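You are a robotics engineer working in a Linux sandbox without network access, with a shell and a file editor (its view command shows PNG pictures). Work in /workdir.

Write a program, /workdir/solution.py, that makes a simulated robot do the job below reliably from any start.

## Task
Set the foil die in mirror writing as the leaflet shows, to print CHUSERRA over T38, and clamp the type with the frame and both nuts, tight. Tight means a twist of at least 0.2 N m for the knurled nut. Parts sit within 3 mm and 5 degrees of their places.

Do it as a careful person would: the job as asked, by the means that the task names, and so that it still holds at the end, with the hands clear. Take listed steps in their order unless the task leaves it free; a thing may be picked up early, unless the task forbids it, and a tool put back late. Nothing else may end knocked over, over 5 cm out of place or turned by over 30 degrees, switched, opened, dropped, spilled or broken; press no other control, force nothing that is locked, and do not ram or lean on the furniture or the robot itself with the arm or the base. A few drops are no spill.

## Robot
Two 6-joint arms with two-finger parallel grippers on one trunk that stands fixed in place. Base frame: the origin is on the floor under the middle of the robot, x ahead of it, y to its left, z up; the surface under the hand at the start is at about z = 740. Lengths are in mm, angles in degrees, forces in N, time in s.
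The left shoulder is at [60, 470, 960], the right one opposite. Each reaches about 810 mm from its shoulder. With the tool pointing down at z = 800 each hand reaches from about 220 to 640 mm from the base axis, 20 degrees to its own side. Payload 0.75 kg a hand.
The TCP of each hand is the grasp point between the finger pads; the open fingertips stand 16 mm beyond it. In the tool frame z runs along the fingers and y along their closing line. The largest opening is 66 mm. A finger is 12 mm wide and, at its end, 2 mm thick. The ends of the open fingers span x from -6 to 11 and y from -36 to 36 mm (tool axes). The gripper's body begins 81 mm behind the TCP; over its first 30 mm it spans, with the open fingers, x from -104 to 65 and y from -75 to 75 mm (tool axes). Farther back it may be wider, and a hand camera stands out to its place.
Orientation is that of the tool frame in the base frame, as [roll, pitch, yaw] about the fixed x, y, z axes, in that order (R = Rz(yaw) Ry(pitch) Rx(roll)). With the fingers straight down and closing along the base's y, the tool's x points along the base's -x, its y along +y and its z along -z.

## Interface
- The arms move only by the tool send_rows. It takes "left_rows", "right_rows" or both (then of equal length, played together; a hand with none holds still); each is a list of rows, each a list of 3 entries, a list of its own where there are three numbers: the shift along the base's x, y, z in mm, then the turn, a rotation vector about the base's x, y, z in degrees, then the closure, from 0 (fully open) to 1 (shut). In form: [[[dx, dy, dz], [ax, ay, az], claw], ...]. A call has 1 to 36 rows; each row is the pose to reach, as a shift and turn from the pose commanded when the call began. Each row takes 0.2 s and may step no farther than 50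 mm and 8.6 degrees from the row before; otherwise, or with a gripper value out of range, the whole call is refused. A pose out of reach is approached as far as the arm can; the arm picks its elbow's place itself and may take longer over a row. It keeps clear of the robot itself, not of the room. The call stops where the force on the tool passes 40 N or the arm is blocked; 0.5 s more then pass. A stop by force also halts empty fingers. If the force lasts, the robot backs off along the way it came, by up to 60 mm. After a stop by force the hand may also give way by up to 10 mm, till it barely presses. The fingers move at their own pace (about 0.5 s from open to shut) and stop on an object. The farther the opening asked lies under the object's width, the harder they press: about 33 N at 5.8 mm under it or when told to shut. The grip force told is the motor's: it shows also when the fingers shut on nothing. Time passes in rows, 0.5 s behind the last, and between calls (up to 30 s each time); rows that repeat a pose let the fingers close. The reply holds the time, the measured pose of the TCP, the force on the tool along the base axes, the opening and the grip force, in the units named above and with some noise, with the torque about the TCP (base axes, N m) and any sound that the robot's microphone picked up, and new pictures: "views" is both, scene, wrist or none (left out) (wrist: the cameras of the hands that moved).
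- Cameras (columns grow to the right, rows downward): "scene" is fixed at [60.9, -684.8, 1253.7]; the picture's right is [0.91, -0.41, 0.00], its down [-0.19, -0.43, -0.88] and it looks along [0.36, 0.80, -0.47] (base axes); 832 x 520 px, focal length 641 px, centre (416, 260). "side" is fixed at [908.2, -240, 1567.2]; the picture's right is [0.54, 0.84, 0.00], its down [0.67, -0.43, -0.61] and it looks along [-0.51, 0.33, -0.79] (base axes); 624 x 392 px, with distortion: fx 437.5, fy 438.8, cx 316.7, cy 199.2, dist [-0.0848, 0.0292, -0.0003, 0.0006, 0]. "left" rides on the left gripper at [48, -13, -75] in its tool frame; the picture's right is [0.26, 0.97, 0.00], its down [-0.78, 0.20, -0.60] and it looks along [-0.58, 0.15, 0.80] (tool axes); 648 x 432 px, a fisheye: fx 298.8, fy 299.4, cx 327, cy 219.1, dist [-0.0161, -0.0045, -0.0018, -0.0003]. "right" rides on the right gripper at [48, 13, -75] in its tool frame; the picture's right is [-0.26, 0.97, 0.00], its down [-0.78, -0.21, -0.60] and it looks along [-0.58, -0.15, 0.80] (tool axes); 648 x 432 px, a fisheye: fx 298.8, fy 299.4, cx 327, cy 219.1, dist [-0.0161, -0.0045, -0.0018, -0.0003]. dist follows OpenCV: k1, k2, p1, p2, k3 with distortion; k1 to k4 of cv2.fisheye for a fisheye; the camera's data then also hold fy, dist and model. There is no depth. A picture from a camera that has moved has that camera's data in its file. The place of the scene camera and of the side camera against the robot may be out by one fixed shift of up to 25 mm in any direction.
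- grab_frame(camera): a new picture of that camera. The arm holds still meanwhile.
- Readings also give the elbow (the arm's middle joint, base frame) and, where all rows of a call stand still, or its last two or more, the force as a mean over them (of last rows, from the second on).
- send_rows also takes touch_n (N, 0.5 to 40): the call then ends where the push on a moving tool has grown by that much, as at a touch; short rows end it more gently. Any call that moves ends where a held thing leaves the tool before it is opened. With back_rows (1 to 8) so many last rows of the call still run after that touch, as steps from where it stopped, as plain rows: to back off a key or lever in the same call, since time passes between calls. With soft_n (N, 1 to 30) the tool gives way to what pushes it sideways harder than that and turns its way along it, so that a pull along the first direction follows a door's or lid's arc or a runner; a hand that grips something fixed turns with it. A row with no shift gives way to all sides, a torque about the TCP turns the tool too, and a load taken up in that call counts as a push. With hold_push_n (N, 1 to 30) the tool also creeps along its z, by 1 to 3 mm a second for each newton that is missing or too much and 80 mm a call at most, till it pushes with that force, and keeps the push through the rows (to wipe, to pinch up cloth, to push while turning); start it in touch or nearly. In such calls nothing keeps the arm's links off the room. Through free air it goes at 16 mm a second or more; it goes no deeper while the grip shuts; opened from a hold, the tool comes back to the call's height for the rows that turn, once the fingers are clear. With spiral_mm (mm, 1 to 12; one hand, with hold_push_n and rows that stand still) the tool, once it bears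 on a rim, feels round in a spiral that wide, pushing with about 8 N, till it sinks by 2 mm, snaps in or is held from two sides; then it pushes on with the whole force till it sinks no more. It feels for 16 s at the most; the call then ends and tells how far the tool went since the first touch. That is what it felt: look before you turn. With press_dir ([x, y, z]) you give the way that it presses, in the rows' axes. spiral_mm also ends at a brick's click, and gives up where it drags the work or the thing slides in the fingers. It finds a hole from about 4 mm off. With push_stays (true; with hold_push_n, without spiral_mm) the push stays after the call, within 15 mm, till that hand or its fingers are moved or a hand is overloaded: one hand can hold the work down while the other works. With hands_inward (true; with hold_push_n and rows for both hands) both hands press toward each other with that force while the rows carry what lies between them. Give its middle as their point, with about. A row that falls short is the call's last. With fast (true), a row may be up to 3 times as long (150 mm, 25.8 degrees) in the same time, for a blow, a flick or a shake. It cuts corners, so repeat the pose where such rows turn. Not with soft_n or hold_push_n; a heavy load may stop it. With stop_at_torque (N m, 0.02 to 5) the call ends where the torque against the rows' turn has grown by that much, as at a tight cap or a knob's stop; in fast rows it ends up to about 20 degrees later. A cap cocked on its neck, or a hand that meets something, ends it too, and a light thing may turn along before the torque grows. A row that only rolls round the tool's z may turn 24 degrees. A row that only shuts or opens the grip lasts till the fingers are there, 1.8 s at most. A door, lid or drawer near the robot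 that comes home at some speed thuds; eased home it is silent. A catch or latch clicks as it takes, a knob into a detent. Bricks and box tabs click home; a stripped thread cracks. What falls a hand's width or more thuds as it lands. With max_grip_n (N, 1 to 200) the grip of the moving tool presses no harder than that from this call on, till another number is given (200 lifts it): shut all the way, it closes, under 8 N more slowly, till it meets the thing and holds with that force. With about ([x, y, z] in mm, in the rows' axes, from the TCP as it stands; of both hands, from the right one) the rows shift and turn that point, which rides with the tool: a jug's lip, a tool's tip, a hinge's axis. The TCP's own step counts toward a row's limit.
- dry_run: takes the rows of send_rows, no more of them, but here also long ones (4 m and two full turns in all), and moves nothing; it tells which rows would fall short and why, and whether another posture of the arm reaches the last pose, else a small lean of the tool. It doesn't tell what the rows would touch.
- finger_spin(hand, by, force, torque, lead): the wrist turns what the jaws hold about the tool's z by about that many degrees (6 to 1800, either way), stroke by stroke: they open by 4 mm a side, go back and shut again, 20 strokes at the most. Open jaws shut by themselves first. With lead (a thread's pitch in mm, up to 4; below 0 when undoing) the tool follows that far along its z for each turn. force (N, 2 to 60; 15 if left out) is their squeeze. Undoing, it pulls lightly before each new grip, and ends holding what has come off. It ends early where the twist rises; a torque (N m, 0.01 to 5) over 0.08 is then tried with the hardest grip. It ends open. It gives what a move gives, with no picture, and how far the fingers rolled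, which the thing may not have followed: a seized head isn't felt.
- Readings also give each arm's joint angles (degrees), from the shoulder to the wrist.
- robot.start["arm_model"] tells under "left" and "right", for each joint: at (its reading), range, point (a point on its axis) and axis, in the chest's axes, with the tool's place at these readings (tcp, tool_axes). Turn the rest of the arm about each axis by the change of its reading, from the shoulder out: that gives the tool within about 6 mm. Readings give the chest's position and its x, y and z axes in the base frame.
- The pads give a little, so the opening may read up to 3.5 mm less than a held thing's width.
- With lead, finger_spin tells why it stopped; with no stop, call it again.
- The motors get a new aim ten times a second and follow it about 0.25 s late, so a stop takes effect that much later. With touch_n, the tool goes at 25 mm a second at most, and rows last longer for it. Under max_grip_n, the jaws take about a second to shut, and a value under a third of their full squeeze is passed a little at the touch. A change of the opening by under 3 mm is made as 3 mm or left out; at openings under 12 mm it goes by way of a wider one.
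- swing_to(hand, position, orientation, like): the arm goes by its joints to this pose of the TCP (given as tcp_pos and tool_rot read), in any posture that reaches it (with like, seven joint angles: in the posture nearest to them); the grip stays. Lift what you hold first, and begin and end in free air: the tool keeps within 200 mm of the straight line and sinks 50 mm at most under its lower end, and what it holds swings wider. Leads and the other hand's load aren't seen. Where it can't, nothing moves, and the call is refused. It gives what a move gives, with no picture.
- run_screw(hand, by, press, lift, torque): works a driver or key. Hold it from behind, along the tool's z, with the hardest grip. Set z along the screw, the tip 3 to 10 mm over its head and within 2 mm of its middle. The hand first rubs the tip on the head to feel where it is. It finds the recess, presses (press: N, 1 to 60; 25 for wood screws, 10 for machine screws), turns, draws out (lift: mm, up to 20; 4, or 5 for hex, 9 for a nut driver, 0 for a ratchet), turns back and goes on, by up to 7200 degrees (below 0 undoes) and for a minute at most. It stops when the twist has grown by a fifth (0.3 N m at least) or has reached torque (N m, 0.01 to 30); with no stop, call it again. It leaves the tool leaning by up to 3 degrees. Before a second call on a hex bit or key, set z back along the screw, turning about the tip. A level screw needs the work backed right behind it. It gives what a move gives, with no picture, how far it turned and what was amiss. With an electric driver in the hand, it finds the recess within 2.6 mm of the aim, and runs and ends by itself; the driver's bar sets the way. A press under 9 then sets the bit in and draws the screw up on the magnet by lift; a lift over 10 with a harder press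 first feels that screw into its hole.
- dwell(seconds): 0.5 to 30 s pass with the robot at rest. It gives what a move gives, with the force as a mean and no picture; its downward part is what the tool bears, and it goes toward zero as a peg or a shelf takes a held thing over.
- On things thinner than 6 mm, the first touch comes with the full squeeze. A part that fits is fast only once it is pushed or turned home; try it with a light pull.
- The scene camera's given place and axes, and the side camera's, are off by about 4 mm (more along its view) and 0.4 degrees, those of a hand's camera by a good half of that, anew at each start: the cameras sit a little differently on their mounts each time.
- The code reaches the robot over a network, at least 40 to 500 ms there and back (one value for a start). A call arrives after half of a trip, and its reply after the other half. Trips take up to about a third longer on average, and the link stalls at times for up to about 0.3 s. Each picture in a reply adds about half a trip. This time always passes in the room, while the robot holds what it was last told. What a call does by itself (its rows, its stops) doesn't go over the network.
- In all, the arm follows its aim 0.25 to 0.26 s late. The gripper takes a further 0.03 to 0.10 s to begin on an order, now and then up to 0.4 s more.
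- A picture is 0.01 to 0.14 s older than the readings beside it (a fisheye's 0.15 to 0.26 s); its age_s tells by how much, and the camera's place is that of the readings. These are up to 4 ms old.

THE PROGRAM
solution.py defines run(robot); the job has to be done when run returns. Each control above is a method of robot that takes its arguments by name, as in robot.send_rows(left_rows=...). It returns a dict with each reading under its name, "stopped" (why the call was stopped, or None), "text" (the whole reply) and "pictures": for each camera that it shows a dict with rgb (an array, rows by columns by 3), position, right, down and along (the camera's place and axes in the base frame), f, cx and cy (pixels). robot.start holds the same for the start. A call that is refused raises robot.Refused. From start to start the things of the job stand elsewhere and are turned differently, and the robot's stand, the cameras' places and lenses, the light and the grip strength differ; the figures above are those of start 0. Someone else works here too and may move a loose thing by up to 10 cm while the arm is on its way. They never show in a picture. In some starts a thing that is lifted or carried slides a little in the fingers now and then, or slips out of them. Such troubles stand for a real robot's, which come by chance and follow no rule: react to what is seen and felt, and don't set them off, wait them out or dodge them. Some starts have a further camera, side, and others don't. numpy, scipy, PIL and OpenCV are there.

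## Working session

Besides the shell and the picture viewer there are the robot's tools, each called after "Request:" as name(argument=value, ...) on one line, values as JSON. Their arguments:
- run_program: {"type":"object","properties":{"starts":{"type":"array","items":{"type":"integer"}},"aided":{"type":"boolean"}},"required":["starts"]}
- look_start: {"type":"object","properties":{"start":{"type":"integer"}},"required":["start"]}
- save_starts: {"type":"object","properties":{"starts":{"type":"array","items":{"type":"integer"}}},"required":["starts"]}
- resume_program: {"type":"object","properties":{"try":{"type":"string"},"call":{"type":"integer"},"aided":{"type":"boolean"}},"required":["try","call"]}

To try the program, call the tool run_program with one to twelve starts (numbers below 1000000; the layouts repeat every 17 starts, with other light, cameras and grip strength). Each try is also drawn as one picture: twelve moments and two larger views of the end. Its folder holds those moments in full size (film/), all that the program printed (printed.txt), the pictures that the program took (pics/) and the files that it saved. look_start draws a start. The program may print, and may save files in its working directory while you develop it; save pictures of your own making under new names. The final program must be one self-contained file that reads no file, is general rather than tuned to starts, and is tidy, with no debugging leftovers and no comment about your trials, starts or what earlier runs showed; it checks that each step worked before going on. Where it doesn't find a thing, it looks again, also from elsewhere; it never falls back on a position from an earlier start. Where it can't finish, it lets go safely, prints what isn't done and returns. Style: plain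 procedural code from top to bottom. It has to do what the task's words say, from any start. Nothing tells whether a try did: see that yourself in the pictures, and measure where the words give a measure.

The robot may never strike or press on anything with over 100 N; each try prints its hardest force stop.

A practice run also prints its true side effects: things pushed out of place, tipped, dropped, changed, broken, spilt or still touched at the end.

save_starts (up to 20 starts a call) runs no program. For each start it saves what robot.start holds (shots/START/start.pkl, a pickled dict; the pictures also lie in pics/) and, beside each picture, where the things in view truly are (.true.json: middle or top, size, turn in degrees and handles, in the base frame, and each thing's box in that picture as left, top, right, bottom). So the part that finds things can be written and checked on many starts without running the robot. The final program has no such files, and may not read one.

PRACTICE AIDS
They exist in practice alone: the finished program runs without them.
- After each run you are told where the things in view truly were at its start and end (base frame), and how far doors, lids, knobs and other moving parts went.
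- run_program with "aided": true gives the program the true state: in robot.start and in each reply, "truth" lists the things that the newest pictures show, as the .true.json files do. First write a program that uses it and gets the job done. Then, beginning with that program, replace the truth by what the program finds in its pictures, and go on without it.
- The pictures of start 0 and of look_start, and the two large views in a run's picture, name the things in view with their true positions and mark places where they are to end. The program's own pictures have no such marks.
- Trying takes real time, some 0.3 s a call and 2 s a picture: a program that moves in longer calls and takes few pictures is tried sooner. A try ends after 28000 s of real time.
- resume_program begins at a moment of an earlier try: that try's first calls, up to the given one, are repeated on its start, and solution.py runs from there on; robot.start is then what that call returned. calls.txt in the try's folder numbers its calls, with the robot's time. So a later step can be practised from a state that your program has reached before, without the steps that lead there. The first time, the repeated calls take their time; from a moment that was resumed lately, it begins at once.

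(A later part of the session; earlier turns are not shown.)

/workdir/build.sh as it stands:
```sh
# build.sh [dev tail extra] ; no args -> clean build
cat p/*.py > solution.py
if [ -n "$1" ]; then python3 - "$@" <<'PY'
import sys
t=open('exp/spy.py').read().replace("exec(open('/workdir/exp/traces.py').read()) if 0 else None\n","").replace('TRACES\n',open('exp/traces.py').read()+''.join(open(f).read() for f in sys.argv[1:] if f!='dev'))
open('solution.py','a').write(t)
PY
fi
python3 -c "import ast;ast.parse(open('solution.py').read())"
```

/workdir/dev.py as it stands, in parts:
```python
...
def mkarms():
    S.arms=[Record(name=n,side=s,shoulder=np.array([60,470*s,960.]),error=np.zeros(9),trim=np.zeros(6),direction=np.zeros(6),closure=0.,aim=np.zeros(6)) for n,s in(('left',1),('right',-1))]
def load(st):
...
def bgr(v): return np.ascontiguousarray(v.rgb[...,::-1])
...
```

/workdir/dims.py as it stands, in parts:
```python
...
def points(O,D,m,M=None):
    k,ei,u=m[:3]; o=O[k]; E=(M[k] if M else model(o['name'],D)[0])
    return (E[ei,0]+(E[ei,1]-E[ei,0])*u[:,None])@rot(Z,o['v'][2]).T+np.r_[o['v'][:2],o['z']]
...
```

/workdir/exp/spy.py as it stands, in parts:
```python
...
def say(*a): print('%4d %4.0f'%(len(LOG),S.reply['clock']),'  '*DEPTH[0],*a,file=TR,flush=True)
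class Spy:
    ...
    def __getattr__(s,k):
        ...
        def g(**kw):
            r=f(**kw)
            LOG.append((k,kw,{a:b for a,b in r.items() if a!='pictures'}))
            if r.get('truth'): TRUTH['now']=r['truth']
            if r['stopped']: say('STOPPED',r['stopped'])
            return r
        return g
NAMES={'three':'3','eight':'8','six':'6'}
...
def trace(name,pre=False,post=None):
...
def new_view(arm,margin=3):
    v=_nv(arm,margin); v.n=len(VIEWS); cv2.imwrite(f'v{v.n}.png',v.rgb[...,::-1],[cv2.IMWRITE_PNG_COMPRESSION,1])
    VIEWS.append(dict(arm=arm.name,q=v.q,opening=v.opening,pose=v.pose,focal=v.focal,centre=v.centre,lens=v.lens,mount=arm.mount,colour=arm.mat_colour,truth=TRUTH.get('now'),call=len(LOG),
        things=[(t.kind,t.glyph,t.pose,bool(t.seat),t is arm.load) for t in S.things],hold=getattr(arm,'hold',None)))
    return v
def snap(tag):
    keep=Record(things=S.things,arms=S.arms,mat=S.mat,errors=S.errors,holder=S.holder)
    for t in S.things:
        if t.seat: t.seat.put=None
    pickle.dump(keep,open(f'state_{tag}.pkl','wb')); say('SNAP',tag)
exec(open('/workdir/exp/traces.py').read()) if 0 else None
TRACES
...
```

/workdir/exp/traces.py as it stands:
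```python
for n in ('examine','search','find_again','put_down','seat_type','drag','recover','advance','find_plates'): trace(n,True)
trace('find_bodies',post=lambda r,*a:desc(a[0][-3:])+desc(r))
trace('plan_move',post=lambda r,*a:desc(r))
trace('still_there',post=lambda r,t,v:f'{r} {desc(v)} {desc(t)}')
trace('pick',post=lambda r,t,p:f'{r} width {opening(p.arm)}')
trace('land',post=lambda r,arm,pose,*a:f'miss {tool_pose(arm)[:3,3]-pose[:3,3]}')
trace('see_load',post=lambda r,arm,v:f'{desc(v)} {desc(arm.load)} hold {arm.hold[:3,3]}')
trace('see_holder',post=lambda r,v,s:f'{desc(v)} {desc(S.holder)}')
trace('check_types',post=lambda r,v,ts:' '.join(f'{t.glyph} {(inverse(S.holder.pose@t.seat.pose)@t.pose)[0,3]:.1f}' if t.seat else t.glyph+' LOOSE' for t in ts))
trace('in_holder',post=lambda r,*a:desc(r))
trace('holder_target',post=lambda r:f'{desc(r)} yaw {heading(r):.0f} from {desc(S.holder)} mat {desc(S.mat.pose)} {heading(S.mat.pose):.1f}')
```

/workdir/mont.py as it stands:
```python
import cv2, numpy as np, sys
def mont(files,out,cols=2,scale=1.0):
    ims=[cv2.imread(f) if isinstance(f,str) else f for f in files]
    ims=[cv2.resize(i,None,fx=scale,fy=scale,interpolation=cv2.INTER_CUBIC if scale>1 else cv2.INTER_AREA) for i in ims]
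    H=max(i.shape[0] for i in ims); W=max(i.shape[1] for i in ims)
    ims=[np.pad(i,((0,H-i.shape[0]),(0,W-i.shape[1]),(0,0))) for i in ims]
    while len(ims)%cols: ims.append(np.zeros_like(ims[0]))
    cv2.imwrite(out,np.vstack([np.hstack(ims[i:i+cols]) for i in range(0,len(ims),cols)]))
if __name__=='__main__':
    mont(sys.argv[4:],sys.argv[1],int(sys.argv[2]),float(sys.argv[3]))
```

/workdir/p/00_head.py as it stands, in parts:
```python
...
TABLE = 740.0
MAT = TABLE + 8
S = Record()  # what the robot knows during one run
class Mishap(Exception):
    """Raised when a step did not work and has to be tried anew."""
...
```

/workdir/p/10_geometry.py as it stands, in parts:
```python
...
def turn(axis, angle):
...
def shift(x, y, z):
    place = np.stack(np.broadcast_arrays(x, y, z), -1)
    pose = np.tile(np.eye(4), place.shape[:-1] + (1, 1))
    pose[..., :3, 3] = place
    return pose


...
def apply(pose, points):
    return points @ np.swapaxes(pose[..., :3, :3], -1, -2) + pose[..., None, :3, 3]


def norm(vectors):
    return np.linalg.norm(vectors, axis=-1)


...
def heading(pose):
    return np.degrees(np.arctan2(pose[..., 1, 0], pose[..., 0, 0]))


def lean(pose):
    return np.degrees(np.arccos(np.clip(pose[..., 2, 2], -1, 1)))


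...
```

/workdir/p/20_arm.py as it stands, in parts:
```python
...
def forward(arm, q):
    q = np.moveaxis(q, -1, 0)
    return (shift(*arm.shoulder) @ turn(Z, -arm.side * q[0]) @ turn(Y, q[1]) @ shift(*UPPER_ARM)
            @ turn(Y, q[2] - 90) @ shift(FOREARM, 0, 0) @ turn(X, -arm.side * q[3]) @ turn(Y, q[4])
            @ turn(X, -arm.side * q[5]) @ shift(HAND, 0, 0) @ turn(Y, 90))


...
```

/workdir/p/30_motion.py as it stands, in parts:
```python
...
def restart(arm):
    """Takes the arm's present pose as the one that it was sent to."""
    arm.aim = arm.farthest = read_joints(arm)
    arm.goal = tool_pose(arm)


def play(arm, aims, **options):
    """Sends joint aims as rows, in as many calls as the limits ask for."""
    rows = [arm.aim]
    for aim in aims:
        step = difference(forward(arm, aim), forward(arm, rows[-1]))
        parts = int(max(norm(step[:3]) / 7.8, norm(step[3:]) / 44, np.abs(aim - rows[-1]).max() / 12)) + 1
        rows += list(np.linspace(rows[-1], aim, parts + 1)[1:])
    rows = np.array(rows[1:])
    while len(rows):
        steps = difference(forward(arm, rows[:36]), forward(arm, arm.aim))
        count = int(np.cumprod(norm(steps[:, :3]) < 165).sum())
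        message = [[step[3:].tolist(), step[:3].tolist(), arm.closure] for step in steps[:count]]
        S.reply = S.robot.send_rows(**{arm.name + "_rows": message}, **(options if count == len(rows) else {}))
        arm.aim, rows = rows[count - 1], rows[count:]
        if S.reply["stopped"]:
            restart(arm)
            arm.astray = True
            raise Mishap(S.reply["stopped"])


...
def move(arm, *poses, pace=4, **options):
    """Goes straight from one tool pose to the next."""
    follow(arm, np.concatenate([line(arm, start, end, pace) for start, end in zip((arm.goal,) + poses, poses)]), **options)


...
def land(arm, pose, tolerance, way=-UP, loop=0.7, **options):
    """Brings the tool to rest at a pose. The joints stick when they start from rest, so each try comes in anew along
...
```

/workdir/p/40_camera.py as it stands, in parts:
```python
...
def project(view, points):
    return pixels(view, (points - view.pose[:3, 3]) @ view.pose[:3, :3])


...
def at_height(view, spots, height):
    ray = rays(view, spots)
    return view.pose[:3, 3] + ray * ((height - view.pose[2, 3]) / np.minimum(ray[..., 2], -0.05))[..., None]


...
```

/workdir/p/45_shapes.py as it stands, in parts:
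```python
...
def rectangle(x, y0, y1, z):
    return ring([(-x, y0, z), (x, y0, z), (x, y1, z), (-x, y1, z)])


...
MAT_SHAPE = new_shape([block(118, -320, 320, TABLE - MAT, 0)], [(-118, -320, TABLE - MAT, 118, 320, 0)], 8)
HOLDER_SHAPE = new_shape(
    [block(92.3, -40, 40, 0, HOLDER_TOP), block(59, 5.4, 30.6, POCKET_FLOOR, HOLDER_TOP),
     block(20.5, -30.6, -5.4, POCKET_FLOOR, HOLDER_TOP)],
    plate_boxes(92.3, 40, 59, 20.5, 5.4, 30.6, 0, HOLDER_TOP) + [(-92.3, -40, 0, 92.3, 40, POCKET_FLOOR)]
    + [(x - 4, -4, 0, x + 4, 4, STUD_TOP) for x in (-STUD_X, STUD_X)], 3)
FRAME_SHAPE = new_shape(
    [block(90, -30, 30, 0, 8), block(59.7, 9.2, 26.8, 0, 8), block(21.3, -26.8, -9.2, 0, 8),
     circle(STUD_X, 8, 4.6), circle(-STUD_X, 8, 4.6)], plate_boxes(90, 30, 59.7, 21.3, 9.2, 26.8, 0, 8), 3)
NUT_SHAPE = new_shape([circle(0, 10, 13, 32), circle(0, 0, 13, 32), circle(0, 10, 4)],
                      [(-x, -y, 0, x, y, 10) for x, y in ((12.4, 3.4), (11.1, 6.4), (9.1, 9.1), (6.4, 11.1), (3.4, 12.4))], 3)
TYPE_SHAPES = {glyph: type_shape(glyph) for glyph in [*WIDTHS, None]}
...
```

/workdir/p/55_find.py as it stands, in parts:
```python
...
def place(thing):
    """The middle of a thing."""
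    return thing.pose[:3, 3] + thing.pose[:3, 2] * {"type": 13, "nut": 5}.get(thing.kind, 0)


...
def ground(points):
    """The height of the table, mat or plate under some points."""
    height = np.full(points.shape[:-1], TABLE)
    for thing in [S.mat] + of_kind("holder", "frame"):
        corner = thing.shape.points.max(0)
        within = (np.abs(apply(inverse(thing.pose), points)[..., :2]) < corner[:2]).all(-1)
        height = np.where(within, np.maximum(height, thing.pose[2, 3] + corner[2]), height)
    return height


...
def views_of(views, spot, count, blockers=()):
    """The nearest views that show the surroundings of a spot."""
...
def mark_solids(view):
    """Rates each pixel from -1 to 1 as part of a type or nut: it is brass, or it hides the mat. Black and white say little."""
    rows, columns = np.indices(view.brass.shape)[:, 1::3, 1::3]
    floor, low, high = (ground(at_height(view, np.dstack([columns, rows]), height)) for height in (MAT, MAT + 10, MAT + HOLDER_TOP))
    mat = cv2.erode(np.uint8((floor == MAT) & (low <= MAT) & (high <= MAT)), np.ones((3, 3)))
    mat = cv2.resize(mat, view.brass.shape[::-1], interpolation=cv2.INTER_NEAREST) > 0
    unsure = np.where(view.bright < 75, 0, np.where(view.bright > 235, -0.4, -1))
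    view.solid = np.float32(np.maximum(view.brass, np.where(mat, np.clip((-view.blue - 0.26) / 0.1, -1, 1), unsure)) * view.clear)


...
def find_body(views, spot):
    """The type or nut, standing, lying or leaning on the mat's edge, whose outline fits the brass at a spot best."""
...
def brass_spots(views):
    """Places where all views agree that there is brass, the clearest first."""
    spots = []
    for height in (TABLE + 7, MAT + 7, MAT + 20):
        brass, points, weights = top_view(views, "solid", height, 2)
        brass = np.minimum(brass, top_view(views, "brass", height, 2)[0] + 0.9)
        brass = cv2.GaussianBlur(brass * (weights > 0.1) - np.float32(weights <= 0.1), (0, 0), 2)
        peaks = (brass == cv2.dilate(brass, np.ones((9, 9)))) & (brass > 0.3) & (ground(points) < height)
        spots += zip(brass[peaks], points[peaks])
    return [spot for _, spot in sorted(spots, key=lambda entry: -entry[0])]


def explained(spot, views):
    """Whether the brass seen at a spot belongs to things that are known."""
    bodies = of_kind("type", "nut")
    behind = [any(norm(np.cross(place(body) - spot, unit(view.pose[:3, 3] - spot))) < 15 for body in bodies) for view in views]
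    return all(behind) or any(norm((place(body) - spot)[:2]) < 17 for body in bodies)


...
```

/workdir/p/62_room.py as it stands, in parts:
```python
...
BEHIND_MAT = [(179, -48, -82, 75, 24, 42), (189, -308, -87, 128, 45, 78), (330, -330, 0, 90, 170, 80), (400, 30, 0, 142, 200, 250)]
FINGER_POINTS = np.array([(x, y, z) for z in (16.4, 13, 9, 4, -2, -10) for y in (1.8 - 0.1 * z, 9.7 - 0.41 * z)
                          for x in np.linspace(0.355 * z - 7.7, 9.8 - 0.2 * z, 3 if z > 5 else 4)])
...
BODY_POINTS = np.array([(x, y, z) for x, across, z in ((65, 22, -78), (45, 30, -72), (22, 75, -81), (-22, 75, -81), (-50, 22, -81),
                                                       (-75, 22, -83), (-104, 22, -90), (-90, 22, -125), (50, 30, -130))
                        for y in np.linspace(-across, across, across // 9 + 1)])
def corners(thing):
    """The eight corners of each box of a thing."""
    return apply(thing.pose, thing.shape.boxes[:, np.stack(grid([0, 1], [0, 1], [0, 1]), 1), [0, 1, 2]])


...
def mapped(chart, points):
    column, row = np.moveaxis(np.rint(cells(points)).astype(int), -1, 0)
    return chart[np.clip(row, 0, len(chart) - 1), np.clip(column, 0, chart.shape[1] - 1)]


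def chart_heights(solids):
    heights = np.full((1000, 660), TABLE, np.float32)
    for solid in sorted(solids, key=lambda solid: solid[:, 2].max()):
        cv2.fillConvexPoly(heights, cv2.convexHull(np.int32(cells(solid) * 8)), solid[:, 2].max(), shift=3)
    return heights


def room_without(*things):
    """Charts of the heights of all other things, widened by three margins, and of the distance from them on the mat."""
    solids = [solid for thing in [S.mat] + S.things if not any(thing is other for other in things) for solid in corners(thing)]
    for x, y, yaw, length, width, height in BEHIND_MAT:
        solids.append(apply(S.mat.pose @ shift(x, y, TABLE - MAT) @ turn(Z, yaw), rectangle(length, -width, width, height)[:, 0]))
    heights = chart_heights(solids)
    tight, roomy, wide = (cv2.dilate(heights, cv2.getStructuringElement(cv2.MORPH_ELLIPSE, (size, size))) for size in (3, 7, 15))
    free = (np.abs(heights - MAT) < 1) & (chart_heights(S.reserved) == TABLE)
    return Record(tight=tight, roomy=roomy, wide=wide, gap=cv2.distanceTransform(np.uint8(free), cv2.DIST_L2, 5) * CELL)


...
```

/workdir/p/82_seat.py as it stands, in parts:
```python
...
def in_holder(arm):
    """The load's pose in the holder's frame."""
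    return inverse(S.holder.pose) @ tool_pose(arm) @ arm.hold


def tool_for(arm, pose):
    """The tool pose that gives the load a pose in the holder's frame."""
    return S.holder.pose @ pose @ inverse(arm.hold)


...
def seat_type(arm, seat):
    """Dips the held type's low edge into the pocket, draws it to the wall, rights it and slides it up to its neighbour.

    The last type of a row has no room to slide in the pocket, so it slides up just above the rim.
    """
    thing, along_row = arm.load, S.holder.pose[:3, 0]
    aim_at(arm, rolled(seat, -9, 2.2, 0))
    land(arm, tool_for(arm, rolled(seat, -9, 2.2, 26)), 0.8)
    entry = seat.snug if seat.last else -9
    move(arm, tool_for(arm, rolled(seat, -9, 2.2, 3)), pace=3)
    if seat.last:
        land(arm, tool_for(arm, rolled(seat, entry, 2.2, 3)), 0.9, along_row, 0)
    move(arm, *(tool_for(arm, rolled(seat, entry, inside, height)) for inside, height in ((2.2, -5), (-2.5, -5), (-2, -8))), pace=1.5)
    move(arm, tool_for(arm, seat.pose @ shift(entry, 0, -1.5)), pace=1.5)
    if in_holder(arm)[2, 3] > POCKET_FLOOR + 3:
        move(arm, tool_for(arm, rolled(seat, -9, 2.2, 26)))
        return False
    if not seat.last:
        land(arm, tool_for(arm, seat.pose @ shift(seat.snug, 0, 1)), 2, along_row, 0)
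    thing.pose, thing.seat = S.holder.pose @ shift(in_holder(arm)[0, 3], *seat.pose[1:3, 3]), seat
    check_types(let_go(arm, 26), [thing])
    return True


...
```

```bash
cd /workdir; cut -c1-170 runs/014_start0/trace.txt | grep -v "find_bodies -> \[v[0-9]*\]\[\]" | sed -n 2,75p; grep -E "check_types|STOP|raises" runs/014_start0/trace.txt | cut -c1-100; tail -1 runs/014_start0/calls.txt
```

```text
  34  107  find_bodies -> [v25 v26 v27][<O [421.7 269.9 762. ] yaw -87.3 lean 0 |O d[-0.3  0.9  0. ] yaw -90 tilt 0> <U [440.6 177.8 762. ] yaw -141.8 lean 0 |U d[-0.4 -0
  34  107  holder_target -> [448.4  16.6 748. ] yaw 73 from <holder [498.4  26.6 768. ] yaw 73.0 lean 0 |holder d[-0.6  0.6  0. ] yaw 73 tilt 0> mat [441.7  30.4 748. ] -
  34  107  drag 1 [-29.4  -5.9  -0. ]
  36  128    see_holder -> v28 <holder [498.4  27.1 766.7] yaw 73.1 lean 0 |holder d[-0.6  1.1 -1.3] yaw 73 tilt 0> 
  37  132    land -> miss [0.4 0.1 0.9] (2s)
  44  149  drag 0 [-29.9   1.8  -0. ]
  47  159    see_holder -> v30 <holder [483.4  18.4 767.7] yaw 63.8 lean 0 |holder d[-0.6  0.4 -0.3] yaw 64 tilt 0> 
  49  167    land -> miss [-0.2  0.4 -0.6] (4s)
  57  187  drag 1 [-23.   -7.5   0. ]
  59  196    see_holder -> v32 <holder [470.4  24.6 767.1] yaw 73.8 lean 0 |holder d[-1.6  1.6 -0.9] yaw 74 tilt 0> 
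  61  204    land -> miss [ 0.3 -0.6 -0.1] (4s)
  68  219  advance <nut [355.3 -52.9 753. ] yaw 2.8 lean 0 |nut d[-0.7  0.1 -0. ] yaw 12 tilt 0> None
  68  219    plan_move -> plan(right w25 j35.0 th0 tw0 put) (3s)
  70  226    still_there -> True v34 <nut [354.7 -52.9 753. ] yaw 2.8 lean 0 |nut d[-1.3  0.1 -0. ] yaw 12 tilt 0> 
  75  246    land -> miss [-0.4  0.5 -0.1] (10s)
  78  253    pick -> True width 24.8 (20s)
  78  253    put_down right plan(right w25 j35.0 th0 tw0 put)
  79  257      see_load -> v35 <nut [ 394.5 -153.7  799.6] yaw 30.1 lean 0 |nut d[-0.5  0.3  0.6] yaw 39 tilt 0> hold [ 3.1 -0.  19.1] 
  83  269      still_there -> True v36 <nut [ 393.9 -161.6  753. ] yaw 30.0 lean 0 |nut d[-1.1  0.4  0. ] yaw 39 tilt 0> 
  83  269  drag 0 [-18.3   2.9  -0. ]
  85  279    see_holder -> v37 <holder [458.4  16.9 767.4] yaw 66.2 lean 0 |holder d[-1.6  0.9 -0.6] yaw 66 tilt 0> 
  88  291    land -> miss [-0.6  0.1 -0.3] (6s)
  96  308  advance <C [ 401.3 -248.3  762. ] yaw 115.2 lean 0 |C d[-0.7  0.7  0. ] yaw 116 tilt 0> seat type C
  96  308    plan_move -> plan(right w16 j26.0 th30 tw0 SEAT) 
  99  320    still_there -> True v39 <C [ 401.8 -249.   762. ] yaw 115.5 lean 0 |C d[-0.2 -0.   0. ] yaw 116 tilt 0> 
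 101  328    land -> miss [ 0.1 -0.8 -0.3] (4s)
 104  335    pick -> True width 15.1 (17s)
 104  335    seat_type right seat type C
 105  340      see_load -> v40 <C [435.4  52.9 824.1] yaw 72.6 lean 7 |C d[-1.6 -0.1  0.1] yaw 72 tilt 7> hold [11.2 -0.1 30.1] 
 105  340      see_holder -> v40 <holder [451.   21.5 767.2] yaw 72.1 lean 0 |holder d[-1.   1.5 -0.8] yaw 72 tilt 0> 
 111  363      land -> miss [ 0.4 -0.3  0.5] (19s)
 114  373      in_holder -> [42.1 17.9 13.9] 
 115  376      land -> miss [-0.5 -1.4 -0. ] (4s)
 115  376      in_holder -> [50.3 17.9 13.9] 
 117  382      see_holder -> v41 <holder [450.7  20.7 767.3] yaw 72.1 lean 0 |holder d[-1.3  0.7 -0.7] yaw 72 tilt 0> 
 117  382      check_types -> C 0.2 
 117  382  advance <H [330.4  78.5 762. ] yaw -13.8 lean 0 |H d[-0.6  0.5 -0. ] yaw -13 tilt 0> seat type H
 117  382    plan_move -> plan(left w16 j26.0 th0 tw0 SEAT) 
 120  393    still_there -> True v42 <H [329.   79.7 762. ] yaw -12.8 lean 0 |H d[-2.   1.7 -0. ] yaw -13 tilt 0> 
 121  397    land -> miss [-0.1  0.2 -0.7] (2s)
 124  404    pick -> True width 15.1 (14s)
 124  404    seat_type left seat type H
 125  408      see_load -> v43 <H [438.8  64.5 824.8] yaw 71.7 lean 7 |H d[-1.2  1.5 -0.2] yaw 72 tilt 6> hold [ 0.5 -0.1 32.5] 
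 125  408      see_holder -> v43 <holder [450.8  21.1 767.3] yaw 72.3 lean 0 |holder d[-1.2  1.1 -0.7] yaw 72 tilt 0> 
 130  428      land -> miss [ 0.1 -0.5 -0.4] (16s)
 133  438      in_holder -> [27.  18.  13.5] 
 134  441      land -> miss [-1.  -1.7 -0.3] (4s)
 134  441      in_holder -> [35.  18.3 13.7] 
 136  446      see_holder -> v44 <holder [450.7  21.  767.4] yaw 72.2 lean 0 |holder d[-1.3  1.  -0.6] yaw 72 tilt 0> 
 136  446      check_types -> H -1.2 
 136  446  advance <U [440.6 177.8 762. ] yaw -141.8 lean 0 |U d[-0.4 -0.2  0. ] yaw -141 tilt 0> seat type U
 136  446    plan_move -> plan(left w16 j26.0 th0 tw0 SEAT) 
 137  450    still_there -> True v45 <U [440.2 178.7 762. ] yaw -140.8 lean 0 |U d[-0.8  0.7 -0. ] yaw -141 tilt 0> 
 140  462    land -> miss [-0.3  0.1  0.5] (7s)
 143  469    pick -> True width 15.1 (16s)
 143  469    seat_type left seat type U
 144  476      see_load -> v46 <U [427.8  32.7 826. ] yaw 72.2 lean 6 |U d[-1.2  1.7  0. ] yaw 72 tilt 6> hold [ 1.8 -0.1 31.8] 
 144  476      see_holder -> v46 <holder [450.9  21.4 767.1] yaw 72.1 lean 0 |holder d[-1.1  1.4 -0.9] yaw 72 tilt 0> 
 145  480      land -> miss [ 0.1  0.2 -0.2] (3s)
 148  490      in_holder -> [11.1 17.9 14. ] 
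 149  494      land -> miss [-1.  -1.6  0.5] (4s)
 149  494      in_holder -> [19.3 18.5 14.5] 
 151  499      see_holder -> v47 <holder [450.9  21.2 767.9] yaw 72.2 lean 0 |holder d[-1.1  1.2 -0.1] yaw 72 tilt 0> 
 151  499      check_types -> U -0.1 
 151  499  advance <S [328.3 163.5 762. ] yaw -16.2 lean 0 |S d[-0.7  0.5  0. ] yaw -17 tilt 0> seat type S
 151  499    plan_move -> plan(left w16 j26.0 th10 tw0 SEAT) 
 152  504    still_there -> True v48 <S [328.1 164.2 762. ] yaw -17.0 lean 0 |S d[-0.9  1.2 -0. ] yaw -17 tilt 0> 
 153  508    land -> miss [-0.4  0.5 -0.2] (2s)
 156  515    pick -> True width 14.8 (13s)
 156  515    seat_type left seat type S
 157  520      see_load -> v49 <S [432.   41.2 824.3] yaw 72.2 lean 7 |S d[-1.   1.2 -0.7] yaw 72 tilt 6> hold [-1.9  0.1 32. ] 
 157  520      see_holder -> v49 <holder [451.5  20.6 767.6] yaw 72.6 lean 0 |holder d[-0.5  0.6 -0.4] yaw 72 tilt 0> 
 163  543      land -> miss [-0.  -0.2  0.2] (18s)
 166  552      in_holder -> [-2.2 18.7 13. ] 
 117  382      check_types -> C 0.2 
 136  446      check_types -> H -1.2 
 151  499      check_types -> U -0.1 
 169  561      check_types -> S 1.5 
 177  585    STOPPED stopped in row 9 (left hand): the held thing left the tool; the commanded pose 
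 177  588    pick raises Mishap('stopped in row 9 (left hand): the held thing left the tool; the com
 177  588    advance raises Mishap('stopped in row 9 (left hand): the held thing left the tool; the 
 205  677      check_types -> E 1.3 
 223  737      check_types -> R -0.7 
 238  790      check_types -> R 1.3 
 256  855      check_types -> A 2.4 
 272  913      check_types -> T -1.9 
 290  977      check_types -> 3 -0.4 
 296  998    STOPPED stopped in row 9 (right hand): the held thing left the tool; the commanded pose
 296 1000    pick raises Mishap('stopped in row 9 (right hand): the held thing left the tool; the co
 296 1000    advance raises Mishap('stopped in row 9 (right hand): the held thing left the tool; the
 350 1201      check_types -> 8 1.5 
351 1206.3 s send_rows
```

```bash
cd /workdir; python3 mont.py v/m.png 3 0.8 runs/014_start13/v{31,32,46,34,35,36}.png; cut -c1-150 runs/014_start0/trace.txt | grep -A14 "STOPPED" | grep -v raises | head -60
```

```text
 177  585    STOPPED stopped in row 9 (left hand): the held thing left the tool; the commanded pose is now the measured one
 177  588  recover
 180  593    find_again <E [365.3 145.5 762. ] yaw 6.5 lean 0 |E d[-1.7  1.5 -0. ] yaw 8 tilt 0>
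 180  593      examine [365.3 145.5 761. ]
 183  605        find_bodies -> [v52 v53 v54][<E [366.6 145.1 761.8] yaw 8.3 lean 0 |E d[-0.4  1.1 -0.2] yaw 8 tilt 0>] 
 183  605  advance <E [366.6 145.1 761.8] yaw 8.3 lean 0 |E d[-0.4  1.1 -0.2] yaw 8 tilt 0> seat type E
 183  605    plan_move -> plan(left w16 j26.0 th10 tw0 SEAT) 
 186  616    still_there -> True v55 <E [366.1 145.3 761.7] yaw 7.5 lean 0 |E d[-0.9  1.3 -0.3] yaw 8 tilt 0> 
 186  616    find_bodies -> [v55][] 
 187  620    land -> miss [0.3 0.6 0. ] (2s)
 190  627    pick -> True width 14.8 (15s)
 190  627    seat_type left seat type E
 191  632      see_load -> v56 <E [426.6  28.2 825.9] yaw 71.8 lean 7 |E d[-1.4  1.2  0.9] yaw 72 tilt 7> hold [-0.3 -0.2 31.4] 
--
 296  998    STOPPED stopped in row 9 (right hand): the held thing left the tool; the commanded pose is now the measured one
 296 1000  recover
 299 1006    find_again <8 [ 374.8 -119.5  762. ] yaw 134.8 lean 0 |8 d[-15.2  15.5   8. ] yaw -45 tilt 90>
 299 1006      examine [ 374.8 -119.5  761. ]
 302 1021        find_bodies -> [v75 v76 v77][<type [ 388.9 -134.7  754.8] yaw 0.6 lean 90 |8 d[-1.1  0.3  0.8] yaw -45 tilt 90>] 
 302 1021  advance <type [ 388.9 -134.7  754.8] yaw 0.6 lean 90 |8 d[-1.1  0.3  0.8] yaw -45 tilt 90> None
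 302 1021    plan_move -> plan(right w16 j28.0 th60 tw20 put) (4s)
 304 1033    still_there -> True v78 <type [ 390.2 -135.1  754.8] yaw -22.6 lean 90 |8 d[ 0.2 -0.1  0.8] yaw -45 tilt 90> 
 304 1033    find_bodies -> [v78][] 
 305 1037    land -> miss [ 0.   0.1 -0.2] (2s)
 308 1044    pick -> True width 15.1 (15s)
 308 1044    put_down right plan(right w16 j28.0 th60 tw20 put)
 310 1054      see_load -> v79 <type [ 489.4 -145.6  793.1] yaw 90.0 lean 5 |8 d[-1.6 -1.6  1.1] yaw -87 tilt 10> hold [22.4  1.1 26.4] 
```

View /workdir/v/m.png

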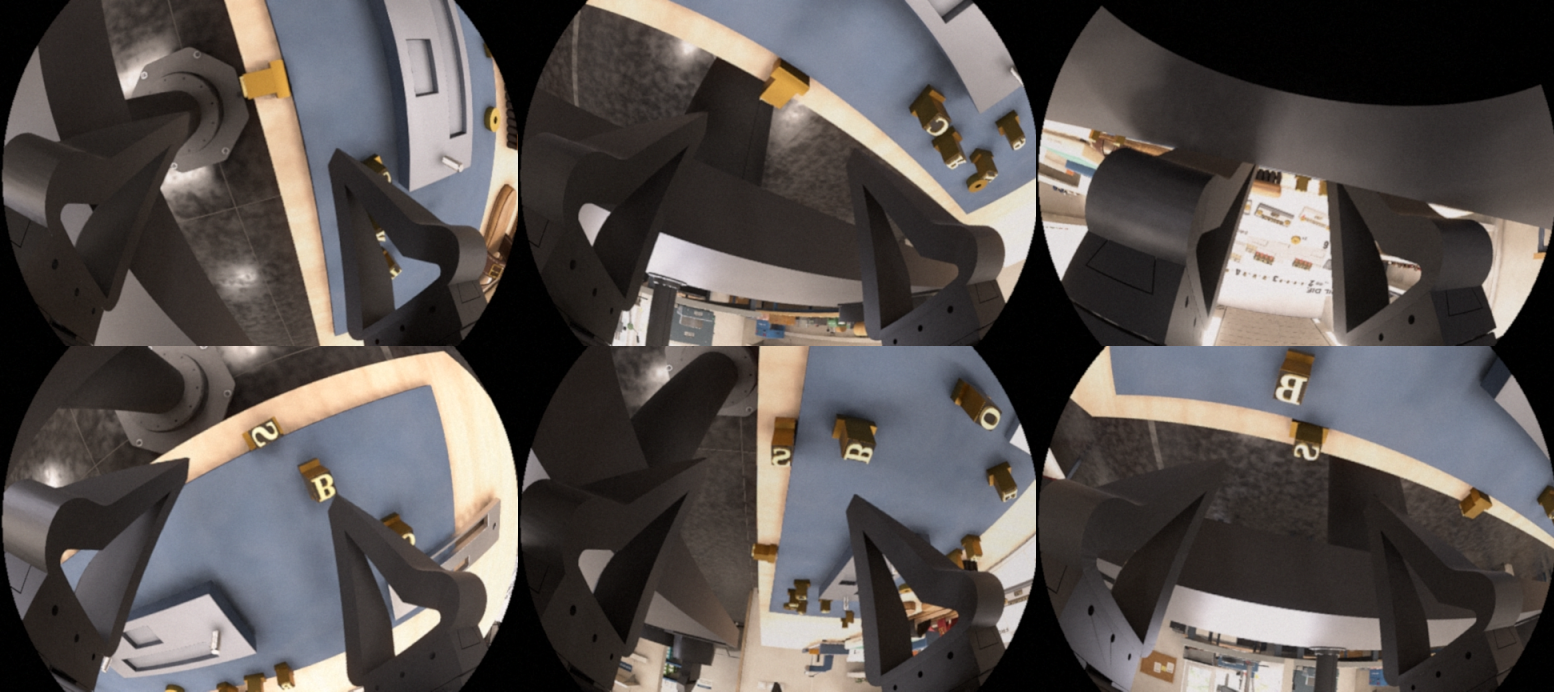

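```bash
cd /workdir; python3 - <<'EOF'
import pickle,numpy as np
np.set_printoptions(precision=1,suppress=True)
LOG,V,mat,A=pickle.load(open('runs/014_start13/log.pkl','rb'))
for n in (46,50): print(V[n]['pose'][:3,3],V[n]['pose'][:3,2],V[n]['q'],LOG[V[n]['call']-1][2]['left_tcp_pos'],LOG[V[n]['call']-1][2]['left_force'])
print(LOG[V[46]['call']-1][2]['text'][:1500])
EOF
ls runs/014_start13/film; python3 mont.py v/m.png 2 0.9 runs/014_start13/film/0[5-7]* shots/13/pics/000_scene.png
```

```text
[134.9  16.7 843.7] [ 1.   0.1 -0.2] [ 84.6  34.5  97.9 -51.1  57.1 114.7] [232.3, 34.7, 820.4] [0.4, -2.8, 4.7]
[134.4  21.2 843.7] [ 1.   0.1 -0.2] [ 84.5  33.7  99.4 -52.3  55.5 114. ] [232.4, 35.8, 820.4] [-0.8, -2.3, 4.5]
clock: 413.4
left_tcp_pos: [232.3, 34.7, 820.4]
left_tool_rot: [176.6, 40.8, 176.2]
left_force: [0.4, -2.8, 4.7]
left_wrist_torque: [0.19, -0.1, 0.23]
left_grip_width: 25.9
left_finger_force: 0.0
left_joint angles: [84.6, 34.5, 0.0, 97.9, -51.1, 57.1, 114.7]
left_elbow: [81.1, 252.0, 1173.8]
left hand out of reach, approached as far as the arm can: row 30 (row 30: the arm would meet the robot's body; short by 8.0 mm and 0.0 degrees)
right_tcp_pos: [322.8, -444.5, 951.1]
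right_tool_rot: [176.9, -0.4, 177.4]
right_force: [0.9, 0.2, -0.3]
right_wrist_torque: [-0.02, 0.01, 0.04]
right_grip_width: 25.9
right_finger_force: 0.1
right_joint angles: [3.2, -13.6, 0.0, 126.2, 3.4, 67.6, 4.5]
right_elbow: [47.0, -471.1, 1266.0]
left joints allow a turn about the tool's z of: [0.0, -10.0]
chest position: [0.0, 0.1, 959.9]
chest axes: [[1.0, 0.0, 0.0], [0.0, 1.0, 0.0], [0.0, 0.0, 1.0]]
00_0s.png
01_40s.png
02_83s.png
03_140s.png
04_214s.png
05_305s.png
06_378s.png
07_538s.png
08_744s.png
09_930s.png
10_1092s.png
11_1263s.png
```

View /workdir/v/m.png

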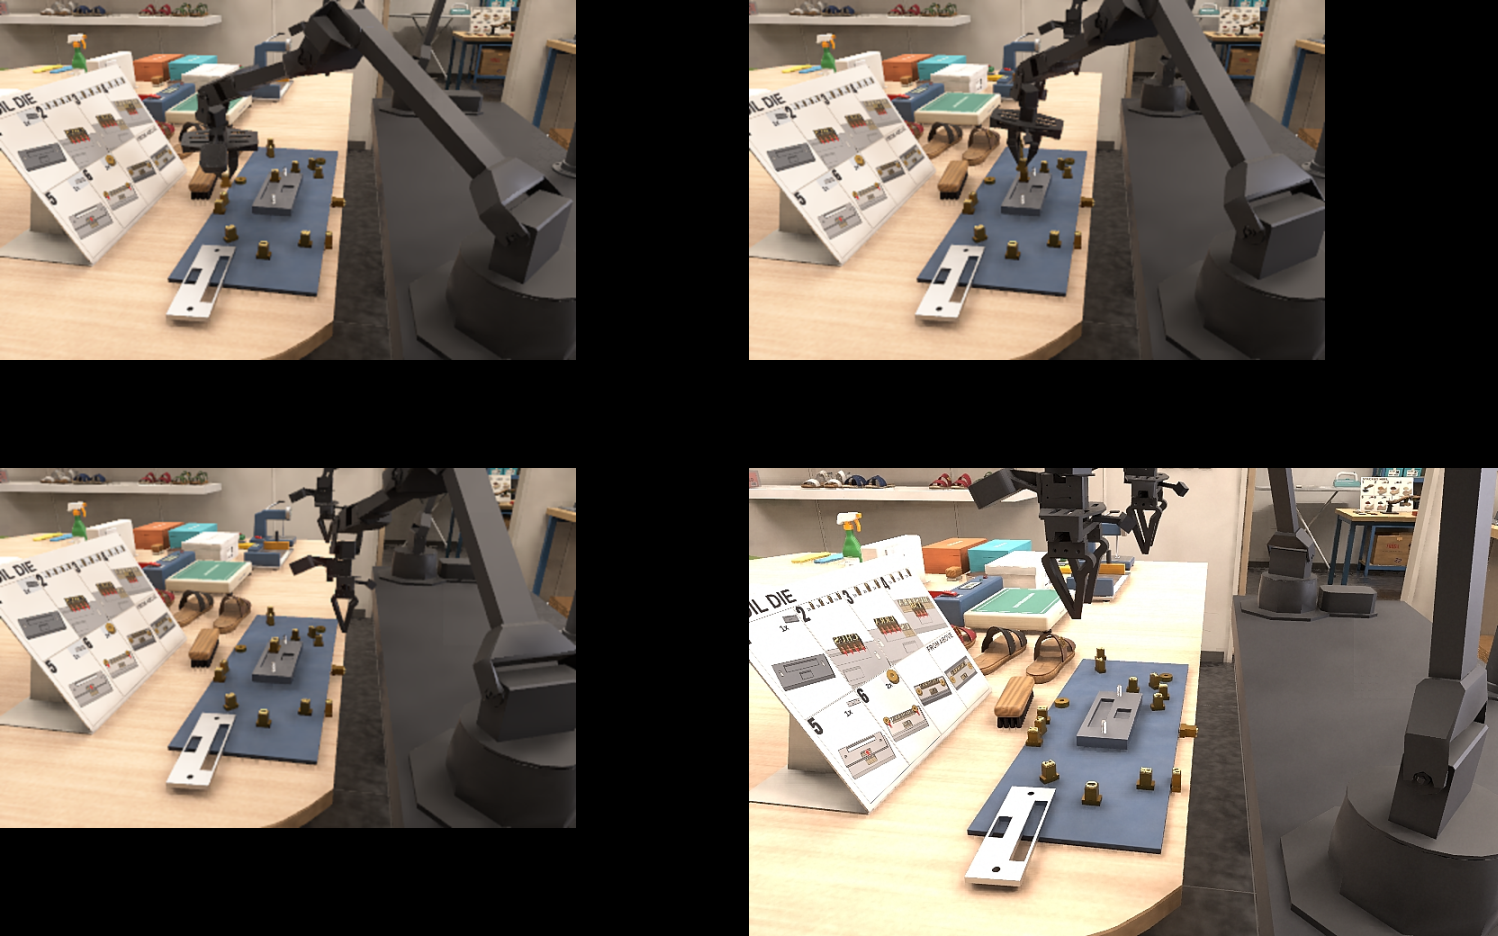

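```bash
cd /workdir; cat > d2.py <<'EOF'
from dev import *
class Lazy(dict):
    def __missing__(s,n): s[n]=mkview(n); return s[n]
def mkview(n,margin=3):
    d=R.V[n]; arm=S.arms[d['arm']=='right']; arm.mat_colour=R.V[n]['colour']
    P=forward(arm,d['q']); rgb=np.ascontiguousarray(cv2.imread(f'{R.dir}/v{n}.png')[...,::-1])
    S.reply={'pictures':{arm.name:dict(rgb=rgb,f=d['focal'][0],fy=d['focal'][1],cx=d['centre'][0],cy=d['centre'][1],dist=d['lens'])},arm.name+'_tcp_pos':P[:3,3],arm.name+'_tool_rot':Rotation.from_matrix(P[:3,:3]).as_euler('xyz',degrees=True),arm.name+'_grip_width':d['opening']}
    v=new_view(arm,margin); v.n=n; v.truth=d['truth']; return v
R=Record()
def openrun(d):
    R.dir=d if '/' in d else 'runs/'+d; R.LOG,R.V,mat,A=pickle.load(open(R.dir+'/log.pkl','rb')); mkarms()
    for arm,a in zip(S.arms,A): arm.error,arm.mount,arm.bias=a; arm.load=None; arm.direction=np.ones(6)
    S.mat=Record(kind='mat',shape=MAT_SHAPE,pose=mat); S.reserved=[]; S.things=[]; R.v=Lazy(); return R.v
def world(n):
    S.things=[]
    for kind,g,pose,seat,held in R.V[n]['things']:
        t=Record(kind=kind,glyph=g,pose=pose,seat=seat or None,examined=False,tipped=15<lean(pose)<60,shape=TYPE_SHAPES[g] if kind=='type' else dict(nut=NUT_SHAPE,holder=HOLDER_SHAPE,frame=FRAME_SHAPE)[kind]); S.things.append(t)
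        if held: arm=S.arms[R.V[n]['arm']=='right']; arm.load=t; arm.hold=R.V[n]['hold']
        if kind=='holder': S.holder=t
def crop(v,p,im=None,r=60,sc=3):
    im=bgr(v) if im is None else im; k=im.shape[1]/648; c=(project(v,np.array(p,float))*k).astype(int); r=int(r*k)
    im=cv2.copyMakeBorder(im,r,r,r,r,cv2.BORDER_CONSTANT); c=np.clip(c,0,[648*k-1,432*k-1]).astype(int)
    return cv2.resize(im[c[1]:c[1]+2*r,c[0]:c[0]+2*r],None,fx=sc/k,fy=sc/k,interpolation=cv2.INTER_CUBIC)
def grey(a): return cv2.cvtColor(np.uint8(np.clip(a*127+127,0,255)),cv2.COLOR_GRAY2BGR)
def ds(x): return f"<{x.glyph or x.kind} {place(x)} yaw {heading(x.pose):.0f} lean {lean(x.pose):.0f}>" if x else 'None'
EOF
cat > t.py <<'EOF'
from d2 import *
v=openrun('014_start13'); world(34); V=[v[34],v[35],v[36]]
sp=np.array([268.9,197.7,747])
for x in V: mark_solids(x)
print([s for s in brass_spots(V) if norm(s-sp)<40],[ds(t) for t in S.things if norm(place(t)-sp)<60])
print(len(views_of(V,sp,4)),explained(sp,V),ds(find_body(V,sp)))
mont.mont([crop(x,sp) for x in V]+[crop(x,sp,grey(x.solid)) for x in V],'v/m.png',3)
for n,px in ((31,[(60,200),(100,300)]),(46,[(330,213),(100,180),(560,255)])): print(at_height(v[n],np.array(px,float),833))
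EOF
python3 t.py
```

```text
[array([268.83, 189.68, 747.  ]), array([268.89, 199.68, 747.  ]), array([270.89, 199.67, 755.  ])] ['<B [309.49 211.48 761.01] yaw -91 lean 0>']
3 False None
[[163.65  33.96 833.  ]
 [157.38  -3.86 833.  ]]
[[172.82  22.38 833.  ]
 [183.19 -20.35 833.  ]
 [166.98  62.52 833.  ]]
```

View /workdir/v/m.png

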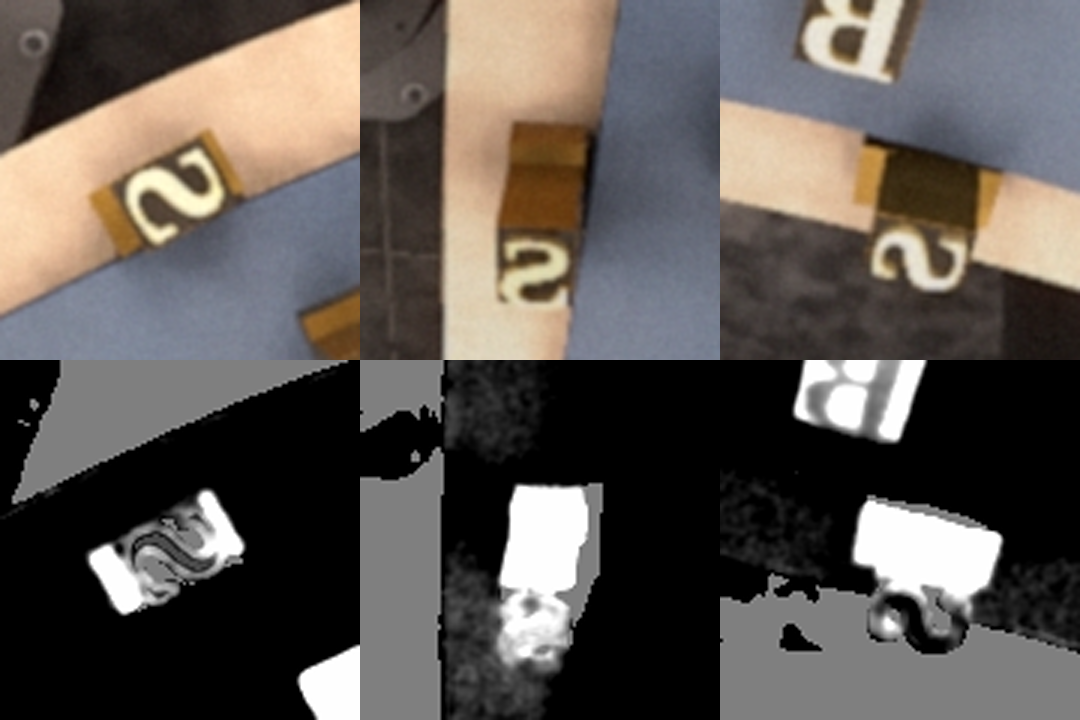

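```bash
cd /workdir
cat > sub.py <<'EOF'
def sub(f,*pairs):
    import glob
    f=glob.glob(f'/workdir/p/{f}*.py')[0] if '/' not in f else f; s=open(f).read()
    for a,b in zip(pairs[::2],pairs[1::2]):
        assert s.count(a)==1,(f,s.count(a),a); s=s.replace(a,b)
    open(f,'w').write(s)
EOF
python3 - <<'EOF'
from sub import sub
sub('30','''        if S.reply["stopped"]:
            restart(arm)
            arm.astray = True
            raise Mishap(S.reply["stopped"])''','''        if S.reply["stopped"] or "out of reach" in S.reply["text"]:
            restart(arm)
            arm.astray = True
            raise Mishap(S.reply["stopped"] or "a pose is out of reach")''')
sub('55','''        corner = thing.shape.points.max(0)
''','''        corner = thing.shape.points.max(0) - [1.5, 1.5, 0]
''','''    view.solid = np.float32(np.maximum(view.brass, np.where(mat, np.clip((-view.blue - 0.26) / 0.1, -1, 1), unsure)) * view.clear)
''','''    off_mat = cv2.morphologyEx(np.float32(np.maximum(view.brass, unsure)), cv2.MORPH_CLOSE, cv2.getStructuringElement(cv2.MORPH_ELLIPSE, (9, 9)))
    view.solid = np.float32(np.where(mat, np.maximum(view.brass, np.clip((-view.blue - 0.26) / 0.1, -1, 1)), off_mat) * view.clear)
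''','''    spots = []
    for height in (TABLE + 7''','''    spots, fixtures = [], chart_heights(fixed_solids())
    for height in (TABLE + 7''','''(ground(points) < height)
''','''(ground(points) < height) & (mapped(fixtures, points) < height)
''')
sub('62','''    solids = [solid for thing in [S.mat] + S.things if not any(thing is other for other in things) for solid in corners(thing)]
    for x, y, yaw, length, width, height in BEHIND_MAT:
        solids.append(apply(S.mat.pose @ shift(x, y, TABLE - MAT) @ turn(Z, yaw), rectangle(length, -width, width, height)[:, 0]))
    heights = chart_heights(solids)
''','''    solids = [solid for thing in [S.mat] + S.things if not any(thing is other for other in things) for solid in corners(thing)]
    heights = chart_heights(solids + fixed_solids())
''','''def room_without(''','''def fixed_solids():
    """The tops of the robot's mount and of the things behind the mat."""
    return [rectangle(*size)[:, 0] for size in ROBOT_MOUNT] + [
        apply(S.mat.pose @ shift(x, y, TABLE - MAT) @ turn(Z, yaw), rectangle(length, -width, width, height)[:, 0])
        for x, y, yaw, length, width, height in BEHIND_MAT]


def room_without(''','''FINGER_POINTS =''','''ROBOT_MOUNT = [(190, -700, 700, 852), (175, 350, 590, 1000), (175, -590, -350, 1000)]  # front edge, sides, top
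FINGER_POINTS =''','''(-90, 22, -125), (50, 30, -130))''','''(-90, 22, -125), (50, 30, -130),
                                                       (-30, 30, -165), (30, 30, -165), (-30, 30, -215), (30, 30, -215))''')
sub('82','''    if not seat.last:
        land(arm, tool_for(arm, seat.pose @ shift(seat.snug, 0, 1)), 2, along_row, 0)
''','''    for beyond in () if seat.last else (1.2, 2.5, 4):
        move(arm, tool_for(arm, seat.pose @ shift(entry, 0, 1)), tool_for(arm, seat.pose @ shift(seat.snug + beyond, 0, 1)), pace=1.5)
        if in_holder(arm)[0, 3] > seat.pose[0, 3] + seat.snug - 1.6:
            break
''')
sub('exp/spy.py',"            if r['stopped']: say('STOPPED',r['stopped'])","            if r['stopped']: say('STOPPED',r['stopped'])\n            if 'out of reach' in r['text']: say('SHORT',[l for l in r['text'].split('\\n') if 'out of reach' in l])",
"    for t in S.things:\n        if t.seat: t.seat.put=None\n    pickle.dump(keep","    puts=[(t.seat,t.seat.put) for t in S.things if t.seat]\n    for s,_ in puts: s.put=None\n    pickle.dump(keep",
"say('SNAP',tag)","say('SNAP',tag)\n    for s,p in puts: s.put=p")
EOF
cat > exp/x_types.py <<'EOF'
_do=do_job
def do_job():
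    _do(); snap('types'); print('types done at call',len(LOG))
EOF
python3 t.py; bash build.sh dev exp/x_types.py
```

```text
[array([268.83, 189.68, 747.  ]), array([270.84, 191.67, 755.  ])] ['<B [309.49 211.48 761.01] yaw -91 lean 0>']
3 False <type [270.02 194.21 752.95] yaw 2 lean 0>
[[163.65  33.96 833.  ]
 [157.38  -3.86 833.  ]]
[[172.82  22.38 833.  ]
 [183.19 -20.35 833.  ]
 [166.98  62.52 833.  ]]
```

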